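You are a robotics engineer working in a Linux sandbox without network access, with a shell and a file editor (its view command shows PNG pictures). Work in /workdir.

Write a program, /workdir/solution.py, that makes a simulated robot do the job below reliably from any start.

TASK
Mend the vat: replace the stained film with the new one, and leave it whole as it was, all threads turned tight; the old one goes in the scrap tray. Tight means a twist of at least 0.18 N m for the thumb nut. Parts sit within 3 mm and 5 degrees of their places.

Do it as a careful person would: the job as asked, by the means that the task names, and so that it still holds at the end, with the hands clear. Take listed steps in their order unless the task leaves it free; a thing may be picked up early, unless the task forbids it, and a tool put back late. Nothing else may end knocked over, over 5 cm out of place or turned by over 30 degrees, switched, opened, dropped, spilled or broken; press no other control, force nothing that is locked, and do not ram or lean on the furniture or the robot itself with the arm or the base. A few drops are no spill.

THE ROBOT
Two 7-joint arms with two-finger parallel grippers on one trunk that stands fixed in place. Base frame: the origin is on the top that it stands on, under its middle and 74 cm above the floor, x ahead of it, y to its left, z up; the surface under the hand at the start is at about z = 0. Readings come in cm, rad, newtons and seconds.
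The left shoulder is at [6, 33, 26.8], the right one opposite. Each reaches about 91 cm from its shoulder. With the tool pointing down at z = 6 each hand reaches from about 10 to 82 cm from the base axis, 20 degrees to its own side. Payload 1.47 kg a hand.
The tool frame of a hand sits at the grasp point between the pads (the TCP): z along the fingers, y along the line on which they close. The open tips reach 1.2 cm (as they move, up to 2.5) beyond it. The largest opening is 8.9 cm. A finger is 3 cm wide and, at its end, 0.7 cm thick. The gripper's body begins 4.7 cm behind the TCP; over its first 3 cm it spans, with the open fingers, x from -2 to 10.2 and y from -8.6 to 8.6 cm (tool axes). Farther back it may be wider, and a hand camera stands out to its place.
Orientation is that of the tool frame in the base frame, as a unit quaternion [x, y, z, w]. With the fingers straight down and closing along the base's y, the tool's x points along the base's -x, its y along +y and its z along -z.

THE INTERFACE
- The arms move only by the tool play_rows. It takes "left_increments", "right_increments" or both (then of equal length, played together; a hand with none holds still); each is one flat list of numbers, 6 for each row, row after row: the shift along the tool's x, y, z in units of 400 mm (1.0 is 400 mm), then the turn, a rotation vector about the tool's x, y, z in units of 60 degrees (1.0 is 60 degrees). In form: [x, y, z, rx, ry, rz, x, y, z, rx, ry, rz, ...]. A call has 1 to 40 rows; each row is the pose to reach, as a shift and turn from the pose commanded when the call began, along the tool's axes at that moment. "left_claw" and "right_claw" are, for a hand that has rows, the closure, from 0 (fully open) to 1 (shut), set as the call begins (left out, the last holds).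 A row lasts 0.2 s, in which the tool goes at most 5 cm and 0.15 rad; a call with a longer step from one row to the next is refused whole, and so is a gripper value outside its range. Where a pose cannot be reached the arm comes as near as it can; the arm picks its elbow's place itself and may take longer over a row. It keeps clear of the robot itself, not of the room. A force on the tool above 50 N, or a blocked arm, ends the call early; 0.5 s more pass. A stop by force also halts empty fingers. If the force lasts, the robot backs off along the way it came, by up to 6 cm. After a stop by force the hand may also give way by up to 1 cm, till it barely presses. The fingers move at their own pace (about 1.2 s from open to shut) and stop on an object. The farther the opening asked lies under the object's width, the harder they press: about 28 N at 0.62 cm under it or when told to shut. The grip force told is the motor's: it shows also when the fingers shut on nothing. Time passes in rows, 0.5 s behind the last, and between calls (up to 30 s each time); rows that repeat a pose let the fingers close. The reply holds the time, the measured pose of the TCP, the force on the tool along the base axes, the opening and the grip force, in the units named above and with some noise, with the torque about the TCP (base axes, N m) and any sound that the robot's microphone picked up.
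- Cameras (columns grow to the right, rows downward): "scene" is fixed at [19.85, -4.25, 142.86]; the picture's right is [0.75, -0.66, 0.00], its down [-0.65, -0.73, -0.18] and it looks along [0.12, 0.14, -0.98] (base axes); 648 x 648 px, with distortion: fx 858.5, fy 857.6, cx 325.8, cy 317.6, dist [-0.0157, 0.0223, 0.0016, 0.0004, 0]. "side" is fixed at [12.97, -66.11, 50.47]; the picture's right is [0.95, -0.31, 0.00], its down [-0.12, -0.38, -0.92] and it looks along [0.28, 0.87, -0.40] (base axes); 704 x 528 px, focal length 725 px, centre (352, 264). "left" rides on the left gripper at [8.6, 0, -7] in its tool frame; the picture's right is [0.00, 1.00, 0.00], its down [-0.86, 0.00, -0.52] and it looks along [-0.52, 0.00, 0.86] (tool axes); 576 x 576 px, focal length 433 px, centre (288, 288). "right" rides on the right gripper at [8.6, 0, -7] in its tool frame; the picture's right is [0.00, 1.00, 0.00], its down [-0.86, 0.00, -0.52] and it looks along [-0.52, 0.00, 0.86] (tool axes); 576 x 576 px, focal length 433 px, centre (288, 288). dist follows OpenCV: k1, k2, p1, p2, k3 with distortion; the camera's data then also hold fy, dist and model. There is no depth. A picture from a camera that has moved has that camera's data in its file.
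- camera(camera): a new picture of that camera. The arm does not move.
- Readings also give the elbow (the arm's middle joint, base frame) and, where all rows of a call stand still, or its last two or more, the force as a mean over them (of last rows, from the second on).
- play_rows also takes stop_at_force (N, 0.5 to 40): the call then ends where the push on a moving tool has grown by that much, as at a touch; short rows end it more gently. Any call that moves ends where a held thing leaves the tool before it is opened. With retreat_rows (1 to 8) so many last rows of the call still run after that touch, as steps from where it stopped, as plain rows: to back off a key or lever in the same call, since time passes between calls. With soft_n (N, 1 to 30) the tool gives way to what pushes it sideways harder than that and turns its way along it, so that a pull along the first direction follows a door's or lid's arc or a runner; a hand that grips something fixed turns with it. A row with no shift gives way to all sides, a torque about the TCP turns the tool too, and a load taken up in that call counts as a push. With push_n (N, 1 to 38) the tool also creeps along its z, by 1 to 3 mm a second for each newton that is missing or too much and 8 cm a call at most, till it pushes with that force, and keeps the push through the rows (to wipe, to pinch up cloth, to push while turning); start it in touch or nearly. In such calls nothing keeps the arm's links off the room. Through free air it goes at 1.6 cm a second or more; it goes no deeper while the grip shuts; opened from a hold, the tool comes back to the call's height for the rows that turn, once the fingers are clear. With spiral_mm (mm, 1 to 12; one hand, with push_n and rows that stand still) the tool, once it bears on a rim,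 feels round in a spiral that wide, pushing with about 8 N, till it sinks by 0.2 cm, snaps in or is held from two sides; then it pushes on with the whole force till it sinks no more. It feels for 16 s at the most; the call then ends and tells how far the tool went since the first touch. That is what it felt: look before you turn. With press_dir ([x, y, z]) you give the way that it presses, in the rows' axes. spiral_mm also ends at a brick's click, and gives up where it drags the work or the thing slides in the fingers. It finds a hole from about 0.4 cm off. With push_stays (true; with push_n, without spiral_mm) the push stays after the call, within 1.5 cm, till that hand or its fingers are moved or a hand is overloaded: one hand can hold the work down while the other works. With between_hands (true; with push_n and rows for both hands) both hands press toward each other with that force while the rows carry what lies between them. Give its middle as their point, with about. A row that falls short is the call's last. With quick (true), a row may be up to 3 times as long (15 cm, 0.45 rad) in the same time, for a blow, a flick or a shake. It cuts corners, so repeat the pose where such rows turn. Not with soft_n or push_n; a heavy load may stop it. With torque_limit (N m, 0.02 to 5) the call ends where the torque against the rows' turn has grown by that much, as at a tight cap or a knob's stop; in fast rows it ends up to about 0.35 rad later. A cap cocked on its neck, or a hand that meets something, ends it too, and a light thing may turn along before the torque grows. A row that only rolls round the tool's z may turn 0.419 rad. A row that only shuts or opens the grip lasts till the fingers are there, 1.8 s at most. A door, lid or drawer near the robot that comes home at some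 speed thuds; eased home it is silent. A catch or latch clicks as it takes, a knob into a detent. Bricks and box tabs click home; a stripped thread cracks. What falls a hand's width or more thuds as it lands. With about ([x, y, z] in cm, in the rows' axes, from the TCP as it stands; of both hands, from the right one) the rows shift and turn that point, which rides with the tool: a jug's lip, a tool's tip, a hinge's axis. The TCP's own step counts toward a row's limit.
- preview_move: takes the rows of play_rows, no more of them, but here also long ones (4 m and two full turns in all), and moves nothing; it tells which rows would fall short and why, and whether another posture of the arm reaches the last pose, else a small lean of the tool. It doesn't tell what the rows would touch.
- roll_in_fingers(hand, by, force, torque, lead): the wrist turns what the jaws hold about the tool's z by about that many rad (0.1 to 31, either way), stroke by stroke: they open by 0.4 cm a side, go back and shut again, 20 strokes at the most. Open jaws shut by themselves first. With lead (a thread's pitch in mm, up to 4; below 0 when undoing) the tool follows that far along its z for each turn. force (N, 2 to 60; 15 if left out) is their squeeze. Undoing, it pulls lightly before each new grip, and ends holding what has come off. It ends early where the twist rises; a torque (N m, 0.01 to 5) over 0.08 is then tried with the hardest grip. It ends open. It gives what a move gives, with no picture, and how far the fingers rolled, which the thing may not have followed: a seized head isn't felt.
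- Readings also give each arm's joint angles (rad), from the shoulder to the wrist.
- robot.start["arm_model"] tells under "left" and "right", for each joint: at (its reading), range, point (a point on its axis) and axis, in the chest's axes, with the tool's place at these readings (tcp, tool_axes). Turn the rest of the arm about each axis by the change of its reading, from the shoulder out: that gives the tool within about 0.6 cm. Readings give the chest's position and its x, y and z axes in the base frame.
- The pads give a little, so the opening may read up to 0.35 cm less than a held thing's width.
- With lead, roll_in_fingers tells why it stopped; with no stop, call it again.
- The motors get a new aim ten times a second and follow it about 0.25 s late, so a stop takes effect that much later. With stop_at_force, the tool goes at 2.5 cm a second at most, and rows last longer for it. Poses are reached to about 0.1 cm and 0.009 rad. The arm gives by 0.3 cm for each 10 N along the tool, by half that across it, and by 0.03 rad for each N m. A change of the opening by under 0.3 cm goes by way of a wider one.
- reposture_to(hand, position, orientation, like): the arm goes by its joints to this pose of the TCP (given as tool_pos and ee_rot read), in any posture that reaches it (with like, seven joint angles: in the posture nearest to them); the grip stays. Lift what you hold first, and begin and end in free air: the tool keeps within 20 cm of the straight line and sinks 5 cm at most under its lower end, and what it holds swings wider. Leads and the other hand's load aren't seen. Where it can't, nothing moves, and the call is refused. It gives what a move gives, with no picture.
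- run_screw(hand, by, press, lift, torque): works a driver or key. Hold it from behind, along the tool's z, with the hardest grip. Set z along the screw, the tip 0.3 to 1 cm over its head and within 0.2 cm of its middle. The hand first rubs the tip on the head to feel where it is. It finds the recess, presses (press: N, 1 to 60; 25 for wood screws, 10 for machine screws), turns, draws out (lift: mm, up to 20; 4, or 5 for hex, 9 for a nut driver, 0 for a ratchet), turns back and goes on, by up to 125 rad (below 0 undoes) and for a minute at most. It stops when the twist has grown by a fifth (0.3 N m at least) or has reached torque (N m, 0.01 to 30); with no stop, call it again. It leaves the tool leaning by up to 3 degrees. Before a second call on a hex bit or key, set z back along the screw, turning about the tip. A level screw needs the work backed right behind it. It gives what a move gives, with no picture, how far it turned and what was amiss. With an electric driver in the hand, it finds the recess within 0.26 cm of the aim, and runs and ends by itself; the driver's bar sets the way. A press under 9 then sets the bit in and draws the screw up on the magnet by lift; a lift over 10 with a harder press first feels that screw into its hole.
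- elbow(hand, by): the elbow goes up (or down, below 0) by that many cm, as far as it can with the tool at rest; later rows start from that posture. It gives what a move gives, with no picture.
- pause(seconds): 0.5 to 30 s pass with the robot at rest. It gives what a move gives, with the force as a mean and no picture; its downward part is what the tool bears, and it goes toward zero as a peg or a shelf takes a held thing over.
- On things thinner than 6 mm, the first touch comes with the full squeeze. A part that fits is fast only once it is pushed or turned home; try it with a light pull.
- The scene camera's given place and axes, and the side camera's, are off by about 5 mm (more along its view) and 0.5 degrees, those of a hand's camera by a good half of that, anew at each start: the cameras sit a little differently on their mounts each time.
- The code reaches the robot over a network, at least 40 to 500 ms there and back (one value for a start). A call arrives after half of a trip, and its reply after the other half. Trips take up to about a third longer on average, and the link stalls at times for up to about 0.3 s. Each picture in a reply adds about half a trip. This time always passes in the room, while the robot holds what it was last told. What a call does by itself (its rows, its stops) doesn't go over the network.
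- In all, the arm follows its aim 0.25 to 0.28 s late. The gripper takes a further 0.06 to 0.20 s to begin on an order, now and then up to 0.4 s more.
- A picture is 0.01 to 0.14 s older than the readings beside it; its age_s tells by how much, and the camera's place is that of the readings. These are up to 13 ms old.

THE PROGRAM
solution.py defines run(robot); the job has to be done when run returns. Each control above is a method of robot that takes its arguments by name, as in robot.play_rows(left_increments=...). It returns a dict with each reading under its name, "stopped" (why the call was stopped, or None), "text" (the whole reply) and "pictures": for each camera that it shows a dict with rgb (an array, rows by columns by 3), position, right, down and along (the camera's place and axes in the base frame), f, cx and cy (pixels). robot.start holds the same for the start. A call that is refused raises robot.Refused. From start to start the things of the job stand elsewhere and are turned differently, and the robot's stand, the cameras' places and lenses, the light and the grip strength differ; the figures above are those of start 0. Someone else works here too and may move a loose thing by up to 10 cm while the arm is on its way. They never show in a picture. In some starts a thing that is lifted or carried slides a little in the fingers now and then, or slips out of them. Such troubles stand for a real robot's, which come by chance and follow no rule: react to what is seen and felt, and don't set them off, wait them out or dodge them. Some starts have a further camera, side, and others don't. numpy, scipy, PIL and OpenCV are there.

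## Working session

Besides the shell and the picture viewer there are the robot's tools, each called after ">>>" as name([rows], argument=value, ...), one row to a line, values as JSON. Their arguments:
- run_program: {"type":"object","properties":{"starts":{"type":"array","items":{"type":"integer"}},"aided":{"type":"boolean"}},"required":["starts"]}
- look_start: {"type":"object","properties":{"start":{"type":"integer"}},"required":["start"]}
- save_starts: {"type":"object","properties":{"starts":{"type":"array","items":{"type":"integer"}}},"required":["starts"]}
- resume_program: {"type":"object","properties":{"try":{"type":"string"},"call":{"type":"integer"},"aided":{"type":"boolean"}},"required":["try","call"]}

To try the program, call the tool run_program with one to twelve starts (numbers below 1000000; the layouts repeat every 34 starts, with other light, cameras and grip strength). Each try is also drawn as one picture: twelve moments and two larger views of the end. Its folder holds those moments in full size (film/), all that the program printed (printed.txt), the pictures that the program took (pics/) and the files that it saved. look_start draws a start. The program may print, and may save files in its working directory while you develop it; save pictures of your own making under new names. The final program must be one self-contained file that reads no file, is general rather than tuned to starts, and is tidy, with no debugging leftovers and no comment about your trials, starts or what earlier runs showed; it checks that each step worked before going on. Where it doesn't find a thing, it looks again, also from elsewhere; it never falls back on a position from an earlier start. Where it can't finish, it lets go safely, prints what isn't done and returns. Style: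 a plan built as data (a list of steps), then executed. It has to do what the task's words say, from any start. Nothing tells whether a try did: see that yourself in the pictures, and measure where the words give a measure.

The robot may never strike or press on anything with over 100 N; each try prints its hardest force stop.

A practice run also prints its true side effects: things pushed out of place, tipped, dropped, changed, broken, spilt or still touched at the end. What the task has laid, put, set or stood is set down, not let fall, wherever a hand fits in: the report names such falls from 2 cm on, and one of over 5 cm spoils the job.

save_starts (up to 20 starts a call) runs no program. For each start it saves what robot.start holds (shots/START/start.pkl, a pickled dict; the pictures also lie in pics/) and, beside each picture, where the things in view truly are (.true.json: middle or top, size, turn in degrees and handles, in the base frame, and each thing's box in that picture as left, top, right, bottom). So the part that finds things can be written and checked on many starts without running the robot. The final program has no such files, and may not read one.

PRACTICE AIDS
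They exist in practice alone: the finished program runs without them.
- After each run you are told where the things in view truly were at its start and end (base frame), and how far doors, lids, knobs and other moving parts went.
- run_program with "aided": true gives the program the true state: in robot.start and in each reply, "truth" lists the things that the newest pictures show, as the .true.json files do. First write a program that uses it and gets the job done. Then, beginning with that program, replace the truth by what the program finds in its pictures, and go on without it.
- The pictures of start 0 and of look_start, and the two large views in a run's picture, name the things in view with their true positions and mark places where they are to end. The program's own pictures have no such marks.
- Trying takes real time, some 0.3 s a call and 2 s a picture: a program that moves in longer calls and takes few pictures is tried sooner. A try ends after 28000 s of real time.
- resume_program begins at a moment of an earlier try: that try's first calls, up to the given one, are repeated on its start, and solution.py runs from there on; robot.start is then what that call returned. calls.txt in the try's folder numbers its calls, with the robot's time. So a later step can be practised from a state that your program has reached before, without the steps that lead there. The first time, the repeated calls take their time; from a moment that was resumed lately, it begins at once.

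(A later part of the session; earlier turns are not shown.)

```bash
cd /workdir; ls; ls src runs; cat src/a_head.py src/b_shapes.py
```

```text
dev.py
e1.py
e2.py
e3.py
e4.py
e5.py
e6.py
lib0.py
mk.sh
mont.py
pics
runs
shots
solution.py
src
start0
summ.py
t1.py
t2.py
t3.py
t4.py
v
runs:
003_start32
004_start32
005_start32
006_start32
007_start32
008_start32
009_start32

src:
a_head.py
b_shapes.py
c_vision.py
"""Mend the resin vat: swap the stained film for the new one and screw the vat together again.

Lengths are in cm, angles in rad, forces in N and torques in N m, all in the base frame
unless a name says otherwise. Poses are 4 x 4 matrices.
"""
import itertools
from collections import namedtuple

import cv2
import numpy as np
from scipy.spatial.transform import Rotation


# ---------------------------------------------------------------- poses

UP = np.array([0.0, 0.0, 1.0])


def pose(position=(0, 0, 0), turn=(0, 0, 0)):
    """The pose with this position and this rotation vector."""
    T = np.eye(4)
    T[:3, :3] = Rotation.from_rotvec(turn).as_matrix()
    T[:3, 3] = position
    return T


def flat(x, y, z, yaw):
    return pose((x, y, z), (0, 0, yaw))


def inverse(T):
    return np.linalg.inv(T)


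def apply(T, points):
    return np.asarray(points, float) @ T[:3, :3].T + T[:3, 3]


def shifted(T, shift):
    return pose(shift) @ T


def raised(T, dz):
    return shifted(T, (0, 0, dz))


def at_height(T, z):
    return raised(T, z - T[2, 3])


def turn_of(T):
    return Rotation.from_matrix(T[:3, :3]).as_rotvec()


def yaw_of(T):
    return float(np.arctan2(T[1, 0], T[0, 0]))


def tilt_of(T):
    return float(np.arccos(np.clip(T[2, 2], -1, 1)))


def levelled(T):
    return flat(*T[:3, 3], yaw_of(T))


def wrap(angle, period=2 * np.pi):
    return (angle + period / 2) % period - period / 2


def heading(angle):
    return np.array([np.cos(angle), np.sin(angle), 0.0])


def bearing(vector):
    return float(np.arctan2(vector[1], vector[0]))


def pointing_down(position, side, pitch=0.0):
    """A tool pose with the fingers down and the hand camera toward the bearing `side`."""
    return flat(*position, side) @ pose(turn=(np.pi, 0, 0)) @ pose(turn=(0, pitch, 0))


# ---------------------------------------------------------------- the shapes of the things

STUD_X, STUD_RADIUS, STUD_TOP = 9.0, 0.3, 5.0
EAR_END, EAR_HALF, LAYER, HOLE_RADIUS = 10.3, 1.5, 0.9, 0.36
WINDOW, BEVEL = (6.5, 3.8), (0.015, 0.04)
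SLEEVE_RADIUS, KNOB_RADIUS, KNOB_FOOT, NUT_HEIGHT = 0.7, 1.3, 2.3, 3.5
NUT_SEAT, THREAD_PITCH = 3.6, 0.1
TRAY_HALF, TRAY_HEIGHT, TRAY_FLOOR = (13.0, 7.5), 2.6, 0.4
HALF_TURN = flat(0, 0, 0, np.pi)


def box(low, high):
    low, high = np.minimum(low, high), np.maximum(low, high)
    return np.concatenate([(low + high) / 2, (high - low) / 2])


def line(a, b, step=0.35, margin=0.2):
    """Points along a straight edge, each with the edge's direction."""
    a, b = np.array(a, float), np.array(b, float)
    length = np.linalg.norm(b - a)
    along = np.linspace(margin, length - margin, max(2, int(length / step)))
    direction = (b - a) / length
    return np.hstack([a + along[:, None] * direction, np.tile(direction, (len(along), 1))])


def circle(x, z, radius, count):
    a = np.linspace(0, 2 * np.pi, count, endpoint=False)
    zero = 0 * a
    return np.column_stack([x + radius * np.cos(a), radius * np.sin(a), z + zero, -np.sin(a), np.cos(a), zero])


def rectangle(hx, hy, z, margin=0.2):
    corners = [(hx, hy, z), (-hx, hy, z), (-hx, -hy, z), (hx, -hy, z)]
    return np.vstack([line(corners[i - 1], corners[i], margin=margin) for i in range(4)])


class Shape:
    """Edges to look for, boxes that hide what lies behind them, and points that show the colour."""

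    def __init__(self, colour, edges, boxes, skin, half, height, posts=()):
        self.colour, self.half, self.height, self.posts = colour, np.array(half), height, posts
        self.edges, self.boxes, self.skin = np.vstack(edges), np.array(boxes), np.array(skin)

    def outline(self, eye):
        """The edges, with the flanks of the round parts as they show from the point `eye`."""
        flanks = []
        for x, radius, low, high in self.posts:
            toward = eye[:2] - (x, 0)
            spread = np.arccos(min(1.0, radius / max(np.linalg.norm(toward), 1e-6)))
            for sign in (1, -1):
                foot = (x, 0, 0) + radius * heading(bearing(toward) + sign * spread)
                flanks.append(line(foot + low * UP, foot + high * UP, 0.12, 0.1))
        return np.vstack([self.edges] + flanks)


def frame_shape(colour, bar, height=LAYER, studs=False, opaque=False):
    """A rectangular frame with an ear at each end; its origin is under its middle."""
    ix, iy = WINDOW
    ox, oy = ix + bar, iy + bar
    side, rim = BEVEL
    end, wide = EAR_END - side, EAR_HALF - side
    edges, posts = [], []
    boxes = [box((-ix, -iy, 0), (ix, iy, 0.1))] if opaque else []
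    for z in (rim, height - rim):
        edges += [rectangle(ox - side, oy - side, z), rectangle(ix + side, iy + side, z)]
    for sx in (1, -1):
        boxes += [box((sx * ix, -oy, 0), (sx * ox, oy, height)), box((-ox, sx * iy, 0), (ox, sx * oy, height)),
                  box((sx * ix, -EAR_HALF, 0), (sx * EAR_END, EAR_HALF, LAYER))]
        for z in (rim, LAYER - rim):
            edges.append(line((sx * end, -wide, z), (sx * end, wide, z)))
            edges += [line((sx * ox, y, z), (sx * end, y, z)) for y in (wide, -wide)]
        edges += [line((sx * (ox - side), y, 0), (sx * (ox - side), y, height)) for y in (oy - side, side - oy)]
        if studs:
            edges.append(circle(sx * STUD_X, STUD_TOP - rim, STUD_RADIUS - 0.03, 12))
            posts.append((sx * STUD_X, STUD_RADIUS, LAYER, STUD_TOP))
        else:
            edges.append(circle(sx * STUD_X, LAYER - rim, HOLE_RADIUS, 14))
    skin = rectangle(ox - bar / 2, oy - bar / 2, height)[::2, :3]
    if studs:
        skin = np.vstack([rectangle(ox - 0.2, oy - 0.2, height)[::2, :3], rectangle(ox, oy, height / 2)[::2, :3]])
    shape = Shape(colour, edges, boxes, skin, (EAR_END, oy), height, posts)
    shape.bar = bar
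    return shape


def octagon(radius, low, high):
    """Three boxes that fill most of an upright cylinder."""
    return [box((-a * radius, -b * radius, low), (a * radius, b * radius, high))
            for a, b in ((0.92, 0.38), (0.7, 0.7), (0.38, 0.92))]


def nut_shape():
    """A brass sleeve under a black knob; its origin is the mouth of the sleeve."""
    edges = [circle(0, 0, SLEEVE_RADIUS, 36), circle(0, KNOB_FOOT, KNOB_RADIUS, 48),
             circle(0, NUT_HEIGHT, KNOB_RADIUS, 48)]
    boxes = octagon(SLEEVE_RADIUS, 0, KNOB_FOOT) + octagon(KNOB_RADIUS, KNOB_FOOT, NUT_HEIGHT)
    skin = np.vstack([circle(0, NUT_HEIGHT, r, 12)[:, :3] for r in (0.4, 0.9)])
    posts = [(0, SLEEVE_RADIUS, 0, KNOB_FOOT), (0, KNOB_RADIUS, KNOB_FOOT, NUT_HEIGHT)]
    return Shape("black", edges, boxes, skin, (KNOB_RADIUS, KNOB_RADIUS), NUT_HEIGHT, posts)


def tray_shape():
    hx, hy = TRAY_HALF
    skin = np.vstack([rectangle(hx * k, hy * k, TRAY_FLOOR)[::3, :3] for k in (0.4, 0.8)])
    return Shape("green", [rectangle(hx, hy, TRAY_HEIGHT, 1.5)], [box((-hx, -hy, 0), (hx, hy, TRAY_FLOOR))],
                 skin, TRAY_HALF, TRAY_HEIGHT)


SHAPES = {
    "foot": frame_shape("black", 1.4, studs=True),
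    "stained film": frame_shape("brown", 1.0, opaque=True),
    "new film": frame_shape("blue", 1.0),
    "seal": frame_shape("red", 0.9),
    "wall": frame_shape("grey", 0.8, height=2.6),
    "first nut": nut_shape(),
    "second nut": nut_shape(),
    "tray": tray_shape(),
}


def tip_reach(opening):
    """How far the finger tips lie beyond the TCP at this opening."""
    return float(np.interp(opening, [0, 1.8, 2.7, 4.0, 6.2, 8.9], [2.5, 2.54, 2.52, 2.42, 2.09, 1.25]))


def finger_boxes(opening):
    """Boxes round the fingers and their knuckles, in the tool frame."""
    tip, inner = tip_reach(opening), opening / 2 - 0.06
    sections = [(1.3, 0.9, -0.1, 1.0), (1.65, 0.9, 1.0, 4.2), (1.4, 1.6, 1.2, 4.2), (1.9, 2.6, 3.3, 5.2),
                (1.9, 4.5, 4.6, 8.0)]
    return np.array([box((-wide, side * inner, tip - near), (wide, side * (inner + thick), tip - far))
                     for side in (1, -1) for wide, thick, near, far in sections])
```

```bash
cd /workdir; cat src/c_vision.py; cat dev.py; cat lib0.py; cat mk.sh; cat mont.py; cat summ.py
```

```text
# ---------------------------------------------------------------- seeing

Fit = namedtuple("Fit", "pose matched seen coloured")


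def colour_masks(rgb):
    """For each colour of the things, how well each pixel shows it, from 0 to 1."""
    image = cv2.GaussianBlur(rgb.astype(np.float32), (0, 0), 0.8)
    pixels = image[::4, ::4].reshape(-1, 3)
    plain = pixels[(np.ptp(pixels, axis=1) < 0.3 * pixels.max(axis=1)) & (pixels.min(axis=1) > 60)]
    table = np.median(plain if len(plain) > 200 else pixels, axis=0) + 1
    r, g, b = np.moveaxis(image / table, 2, 0)
    level = np.maximum(np.maximum(r, g), b)
    scale = level + 0.08

    def ramp(value, low, high):
        return np.clip((value - low) / (high - low), 0, 1)

    chroma = (level - np.minimum(np.minimum(r, g), b)) / scale
    warm = ramp(g / (r + 1e-3), 0.5, 0.62) * ramp((g - b) / scale, 0.04, 0.1) * ramp((r - g) / scale, 0.02, 0.06)
    return {
        "blue": ramp((b - r) / scale, 0.15, 0.3) * ramp((b - g) / scale, 0.06, 0.14),
        "red": ramp((r - np.maximum(g, b)) / scale, 0.25, 0.42),
        "green": ramp((g - np.maximum(r, b)) / scale, 0.08, 0.18),
        "brown": warm * ramp(chroma, 0.12, 0.2),
        "brass": warm * ramp((g - b) / scale, 0.25, 0.4),
        "black": ramp(-level, -0.62, -0.48) * ramp(-chroma, -0.32, -0.2),
        "grey": ramp(level, 0.35, 0.5) * ramp(-chroma, -0.22, -0.14),
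    }


class View:
    """One picture, with the pose of its camera and, for a hand camera, of the fingers."""

    def __init__(self, picture, mount=None, tool=None, opening=None):
        self.rgb = np.asarray(picture["rgb"])[:, :, :3]
        self.image = cv2.GaussianBlur(self.rgb.astype(np.float32), (0, 0), 0.7)
        axes = np.column_stack([picture[key] for key in ("right", "down", "along")])
        self.given = pose(picture["position"], Rotation.from_matrix(axes).as_rotvec())
        self.camera = self.given if mount is None else self.given @ mount
        self.focal = np.array([picture["f"], picture.get("fy", picture["f"])], float)
        self.centre = np.array([picture["cx"], picture["cy"]], float) - 0.5
        self.dist = np.array(picture.get("dist", np.zeros(5)), float)
        self.tool = tool
        self.fingers = [] if tool is None else [(tool, finger_boxes(opening))]
        self.colours = colour_masks(self.rgb)

    @property
    def eye(self):
        return self.camera[:3, 3]

    def project(self, points):
        """Pixels of these points; those behind the camera or far beside it go far out of the picture."""
        local = apply(inverse(self.camera), points)
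        xy = local[..., :2] / np.maximum(local[..., 2:], 1e-3)
        x, y = np.moveaxis(np.clip(xy, -1.5, 1.5), -1, 0)
        k1, k2, p1, p2, k3 = self.dist
        r2 = x * x + y * y
        gain = 1 + r2 * (k1 + r2 * (k2 + r2 * k3))
        bent = np.stack([x * gain + 2 * p1 * x * y + p2 * (r2 + 2 * x * x),
                         y * gain + p1 * (r2 + 2 * y * y) + 2 * p2 * x * y], axis=-1)
        return np.where(((r2 < 2) & (local[..., 2] > 1))[..., None], bent * self.focal + self.centre, -1e4)

    def inside(self, pixels, border=4):
        size = np.array(self.rgb.shape[1::-1])
        return np.all((pixels > border) & (pixels < size - 1 - border), axis=-1)

    def visible(self, points, solids=()):
        """Which points lie in the picture and behind none of the solids, given as (pose, boxes)."""
        clear = self.inside(self.project(points))
        for T, boxes in itertools.chain(solids, self.fingers):
            back = inverse(T)
            eye = apply(back, self.eye)
            ray = apply(back, points[clear]) - eye
            ray = np.where(np.abs(ray) < 1e-9, 1e-9, ray)[:, None]
            middle, half = boxes[:, :3] - eye, boxes[:, 3:] - np.minimum(boxes[:, 3:] / 2, 0.06)
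            a, b = (middle - half) / ray, (middle + half) / ray
            enter, leave = np.minimum(a, b).max(axis=2), np.maximum(a, b).min(axis=2)
            clear[clear] = ~np.any((enter < leave) & (enter < 1) & (leave > 0), axis=1)
        return clear

    def sample(self, image, pixels):
        pixels = pixels.astype(np.float32)
        return cv2.remap(image, pixels[..., 0], pixels[..., 1], cv2.INTER_LINEAR)

    def share(self, colour, points, solids=()):
        """How much of the colour the visible ones among these points show, and how many these are."""
        points = points[self.visible(points, solids)]
        if not len(points):
            return 0.0, 0
        return float(self.sample(self.colours[colour], self.project(points)[None]).mean()), len(points)

    def match_edges(self, shape, T, solids, reach):
        """For the visible edge points: the point, its normal in the picture, the distance in pixels
        to the nearest picture edge within reach, and the strength of that edge (0 where there is none)."""
        edges = shape.outline(apply(inverse(T), self.eye))
        points, directions = apply(T, edges[:, :3]), edges[:, 3:] @ T[:3, :3].T
        shown = self.visible(points, [(T, shape.boxes), *solids])
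        points, directions = points[shown], directions[shown]
        if not len(points):
            return points, np.zeros((0, 2)), np.zeros(0), np.zeros(0)
        pixels = self.project(points)
        along = self.project(points + 0.01 * directions) - pixels
        along /= np.linalg.norm(along, axis=1, keepdims=True) + 1e-12
        normals = along[:, ::-1] * (1, -1)
        steps = np.arange(-reach - 1, reach + 1.01, 0.5)
        across = pixels[:, None] + steps[None, :, None] * normals[:, None]
        profile = sum(self.sample(self.image, across + k * along[:, None]) for k in (-1.5, 0, 1.5)) / 3
        slope = np.linalg.norm(profile[:, 2:] - profile[:, :-2], axis=2)
        left, here, right = slope[:, :-2], slope[:, 1:-1], slope[:, 2:]
        steps = steps[2:-2]
        peaks = (here >= left) & (here > right) & (here > 4)
        appeal = peaks * np.minimum(here, 40) * np.exp(-0.5 * (steps / (0.6 * reach)) ** 2)
        rows, best = np.arange(len(points)), appeal.argmax(axis=1)
        left, here, right = left[rows, best], here[rows, best], right[rows, best]
        offsets = steps[best] + 0.25 * (left - right) / np.minimum(left - 2 * here + right, -1e-6)
        found = peaks[rows, best]
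        return points, normals, np.where(found, offsets, 0), found * np.minimum(here / 25, 1)

    def edge_rows(self, shape, T, solids, reach):
        """Weighted least-squares rows that tie the thing's pose (columns 0 to 5) and the camera's
        mount (columns 6 to 11) to the picture's edges (column 12)."""
        points, normals, offsets, strength = self.match_edges(shape, T, solids, reach)
        local = apply(inverse(self.camera), points)
        pull = normals * self.focal / local[:, 2:]
        pull = np.column_stack([pull, -np.sum(pull * local[:, :2], axis=1) / local[:, 2]])
        in_base = pull @ self.camera[:3, :3].T
        rows = np.hstack([in_base, np.cross(points - T[:3, 3], in_base), -pull, -np.cross(local, pull),
                          offsets[:, None]])
        weights = strength / (1 + (offsets / (0.3 * reach)) ** 2)
        return rows * np.sqrt(weights)[:, None]


LYING = np.array([3, 3, 1e-3, 1e-4, 1e-4, 0.3])
LOOSE = np.array([3, 3, 1.0, 0.15, 0.15, 0.3])
MOUNT_SPREAD = np.array([0.3, 0.3, 0.4, 0.006, 0.006, 0.006])
REACHES = (10, 8, 6, 4, 3, 2, 2, 2)


def nudged(T, step):
    """The pose shifted by step[:3] and turned about its own origin by step[3:]."""
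    return pose(T[:3, 3] + step[:3], step[3:]) @ pose(-T[:3, 3]) @ T


def step_between(A, B):
    """The step that nudges pose A to pose B."""
    return np.concatenate([B[:3, 3] - A[:3, 3], turn_of(B @ inverse(A))])


def judge(views, shape, T, solids):
    """The share of the visible edges that the pictures show, their number, and the share of the colour."""
    matches = [view.match_edges(shape, T, solids, 2) for view in views]
    good = np.concatenate([(strength > 0) & (np.abs(offsets) < 1.2) for _, _, offsets, strength in matches])
    skins = [view.share(shape.colour, apply(T, shape.skin), [(T, shape.boxes), *solids]) for view in views]
    coloured = sum(share * count for share, count in skins) / max(1, sum(count for _, count in skins))
    return Fit(T, float(good.mean()) if len(good) else 0.0, len(good), coloured)


def fit_shape(views, shape, guess, solids=(), spread=LYING, reaches=REACHES, axes=np.eye(3)):
    """The pose near the guess at which the shape's edges lie on those of the pictures.
    `spread` tells how far each shift and turn, along `axes`, may be expected to be from the guess."""
    T = guess
    prior = np.kron(np.eye(2), axes.T) / np.asarray(spread)[:, None]
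    for reach in reaches:
        rows = np.vstack([view.edge_rows(shape, T, solids, reach) for view in views])
        A = np.vstack([rows[:, :6], prior])
        b = np.concatenate([rows[:, 12], -prior @ step_between(guess, T)])
        T = nudged(T, np.linalg.lstsq(A, b, rcond=None)[0])
    return judge(views, shape, T, solids)


def fit_mount(views, parts):
    """How the hand camera sits on its mount, from its pictures of a pile of parts given as (shape, pose)."""
    mount, moved = np.zeros(6), np.eye(4)
    prior = np.diag(1 / np.concatenate([[3, 3, 0.1, 1e-3, 1e-3, 0.3], MOUNT_SPREAD]))
    for reach in REACHES + (2, 2):
        poses = [moved @ T for _, T in parts]
        pivot = pose(poses[0][:3, 3])
        blocks = []
        for i, (shape, _) in enumerate(parts):
            solids = [(T, other.boxes) for j, ((other, _), T) in enumerate(zip(parts, poses)) if j != i]
            rows = np.vstack([view.edge_rows(shape, poses[i], solids, reach) for view in views])
            rows[:, 3:6] += np.cross(poses[i][:3, 3] - pivot[:3, 3], rows[:, :3])
            blocks.append(rows)
        rows = np.vstack(blocks)
        so_far = np.concatenate([step_between(parts[0][1], poses[0]), mount])
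        step = np.linalg.lstsq(np.vstack([rows[:, :12], prior]), np.concatenate([rows[:, 12], -prior @ so_far]),
                               rcond=None)[0]
        moved = nudged(pivot, step[:6]) @ inverse(pivot) @ moved
        mount += step[6:]
        for view in views:
            view.camera = view.given @ pose(mount[:3], mount[3:])
    return pose(mount[:3], mount[3:]), moved


import glob,pickle,sys,os
for f in sorted(glob.glob('/workdir/src/[a-z]_*.py')): exec(compile(open(f).read(),f,'exec'))
from mont import mont,load
np.set_printoptions(precision=3,suppress=True,linewidth=200)
def toolpose(p,q): return pose(p,Rotation.from_quat(q).as_rotvec())
def vw(d,n,mount=None):
    o=load(d,n); v=View(o['pic'],mount,toolpose(o['p'],o['q']),o['op']); v.truth=o['truth']; return v
TN={'foot':'vat foot','seal':'seal frame','wall':'vat wall','new film':'new film','stained film':'stained film','tray':'scrap tray'}
def tpose(truth,name,k=0):
    t=[t for t in truth if t['name']==TN.get(name,'thumb nut') and 'centre' in t][k]
    return flat(t['centre'][0],t['centre'][1],t['foot_top_z'][0],np.radians(t['yaw']))
def desc(T): return '%.3f %.3f %.3f yaw %.2f tilt %.2f'%(*T[:3,3],np.degrees(yaw_of(T)),np.degrees(min(tilt_of(T),np.pi-tilt_of(T))))
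def overlay(v,items,scale=1,crop=None):
    im=cv2.resize(v.rgb[:,:,::-1].copy(),None,fx=scale,fy=scale,interpolation=cv2.INTER_CUBIC)
    for shape,T,solids in items:
        p,n,o,s=v.match_edges(shape,T,solids,2)
        for q,oo,ss in zip(v.project(p),o,s):
            cv2.circle(im,tuple(np.round(((q+0.5)*scale-0.5)*16).astype(int)),12,(0,255,0) if ss>0 and abs(oo)<1.2 else (255,0,255),-1,cv2.LINE_AA,4)
    return im
import numpy as np, cv2, pickle
from scipy.spatial.transform import Rotation as Rot

def down(yaw, pitch=0.0):
    """tool pointing down; yaw (deg) about base z; yaw 0: tool x = -base x"""
    R = Rot.from_euler('z', yaw, degrees=True) * Rot.from_quat([0, 1, 0, 0]) * Rot.from_euler('y', pitch, degrees=True)
    return R

class Arm:
    def __init__(s, robot, name):
        s.r = robot; s.n = name; s.last = robot.start; s.sync()
    def sync(s):
        s.p = np.array(s.last[s.n + '_tool_pos'], float); s.R = Rot.from_quat(s.last[s.n + '_ee_rot'])
    def get(s, k): return s.last[s.n + '_' + k]
    def rows(s, p, R, step=4.0, astep=0.13, nmin=1):
        d = s.R.inv().apply(np.array(p, float) - s.p); rv = (s.R.inv() * R).as_rotvec()
        n = int(max(nmin, np.ceil(np.linalg.norm(d) / step), np.ceil(np.linalg.norm(rv) / astep)))
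        return [list(d * (i / n) / 40) + list(rv * (i / n) / (np.pi / 3)) for i in range(1, n + 1)]
    def move(s, p, R=None, claw=None, step=4.0, hold=0, show=True, **kw):
        R = s.R if R is None else R
        rows = s.rows(p, R, step)
        rows += [rows[-1]] * hold
        assert len(rows) <= 40, len(rows)
        a = {s.n + '_increments': [float(v) for r in rows for v in r]}
        if claw is not None: a[s.n + '_claw'] = claw
        s.last = s.r.play_rows(**a, **kw)
        s.sync()
        if show: s.show('move', p)
        return s.last
    def show(s, tag, p=None):
        print(tag, s.n, None if p is None else np.round(p, 2), '->', s.get('tool_pos'), 'F', s.get('ft_force'), 'T', s.get('torque'), 'op', s.get('opening'), s.get('gripper_force'), 'J', s.get('joint angles'), 'stop', s.last['stopped'], 't', s.last['t'])
    def snap(s, name, cam=None):
        r = s.r.camera(camera=cam or s.n)
        pic = r['pictures'][cam or s.n]
        pickle.dump(dict(pic=pic, p=r.get(s.n + '_tool_pos'), q=r.get(s.n + '_ee_rot'), truth=r.get('truth')), open(name + '.pkl', 'wb'))
        return r
def thing(truth, name):
    return [t for t in truth if t['name'] == name and 'centre' in t]
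#!/bin/bash
cat lib0.py $1 > solution.py
import pickle,cv2,numpy as np,glob,sys
def mont(ims,cols,out,s=1.0):
    ims=[cv2.resize(i,None,fx=s,fy=s,interpolation=cv2.INTER_AREA) if s!=1 else i for i in ims]
    while len(ims)%cols: ims.append(ims[0]*0)
    cv2.imwrite(out,np.vstack([np.hstack(ims[i:i+cols]) for i in range(0,len(ims),cols)]))
def load(d,n): return pickle.load(open(glob.glob(f'{d}/{int(n):02d}_*.pkl')[0],'rb'))
if __name__=='__main__':
    d=sys.argv[1]; ims=[]
    for n in sys.argv[4:]:
        im=load(d,n)['pic']['rgb'][:,:,::-1].copy(); cv2.putText(im,n,(5,25),0,0.8,(0,0,255),2); ims.append(im)
    mont(ims,int(sys.argv[2]),'v/a.jpg',float(sys.argv[3]))
import pickle,json,glob,numpy as np
def truth(s):
    th={}
    for f in glob.glob(f'shots/{s}/pics/*.true.json'):
        for t in json.load(open(f))['things']:
            if 'centre' in t: th[(t['name'],tuple(t['centre']))]=t
    return th
if __name__=='__main__':
  for s in range(40):
    st=pickle.load(open(f'shots/{s}/start.pkl','rb'))
    th=truth(s)
    d={n:t for (n,c),t in th.items()}
    f=lambda n: ('%5.1f %5.1f %4d'%(d[n]['centre'][0],d[n]['centre'][1],d[n]['yaw']) if n in d else ' '*16)
    print('%2d'%s,len(st['pictures']),'vat',f('vat foot'),'| new',f('new film'),'| tray',f('scrap tray'),'| leaf',f('vat leaflet'),'| L',np.round(st['left_tool_pos']),'R',np.round(st['right_tool_pos']), d['vat foot']['size'],d['vat wall']['size'])
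```

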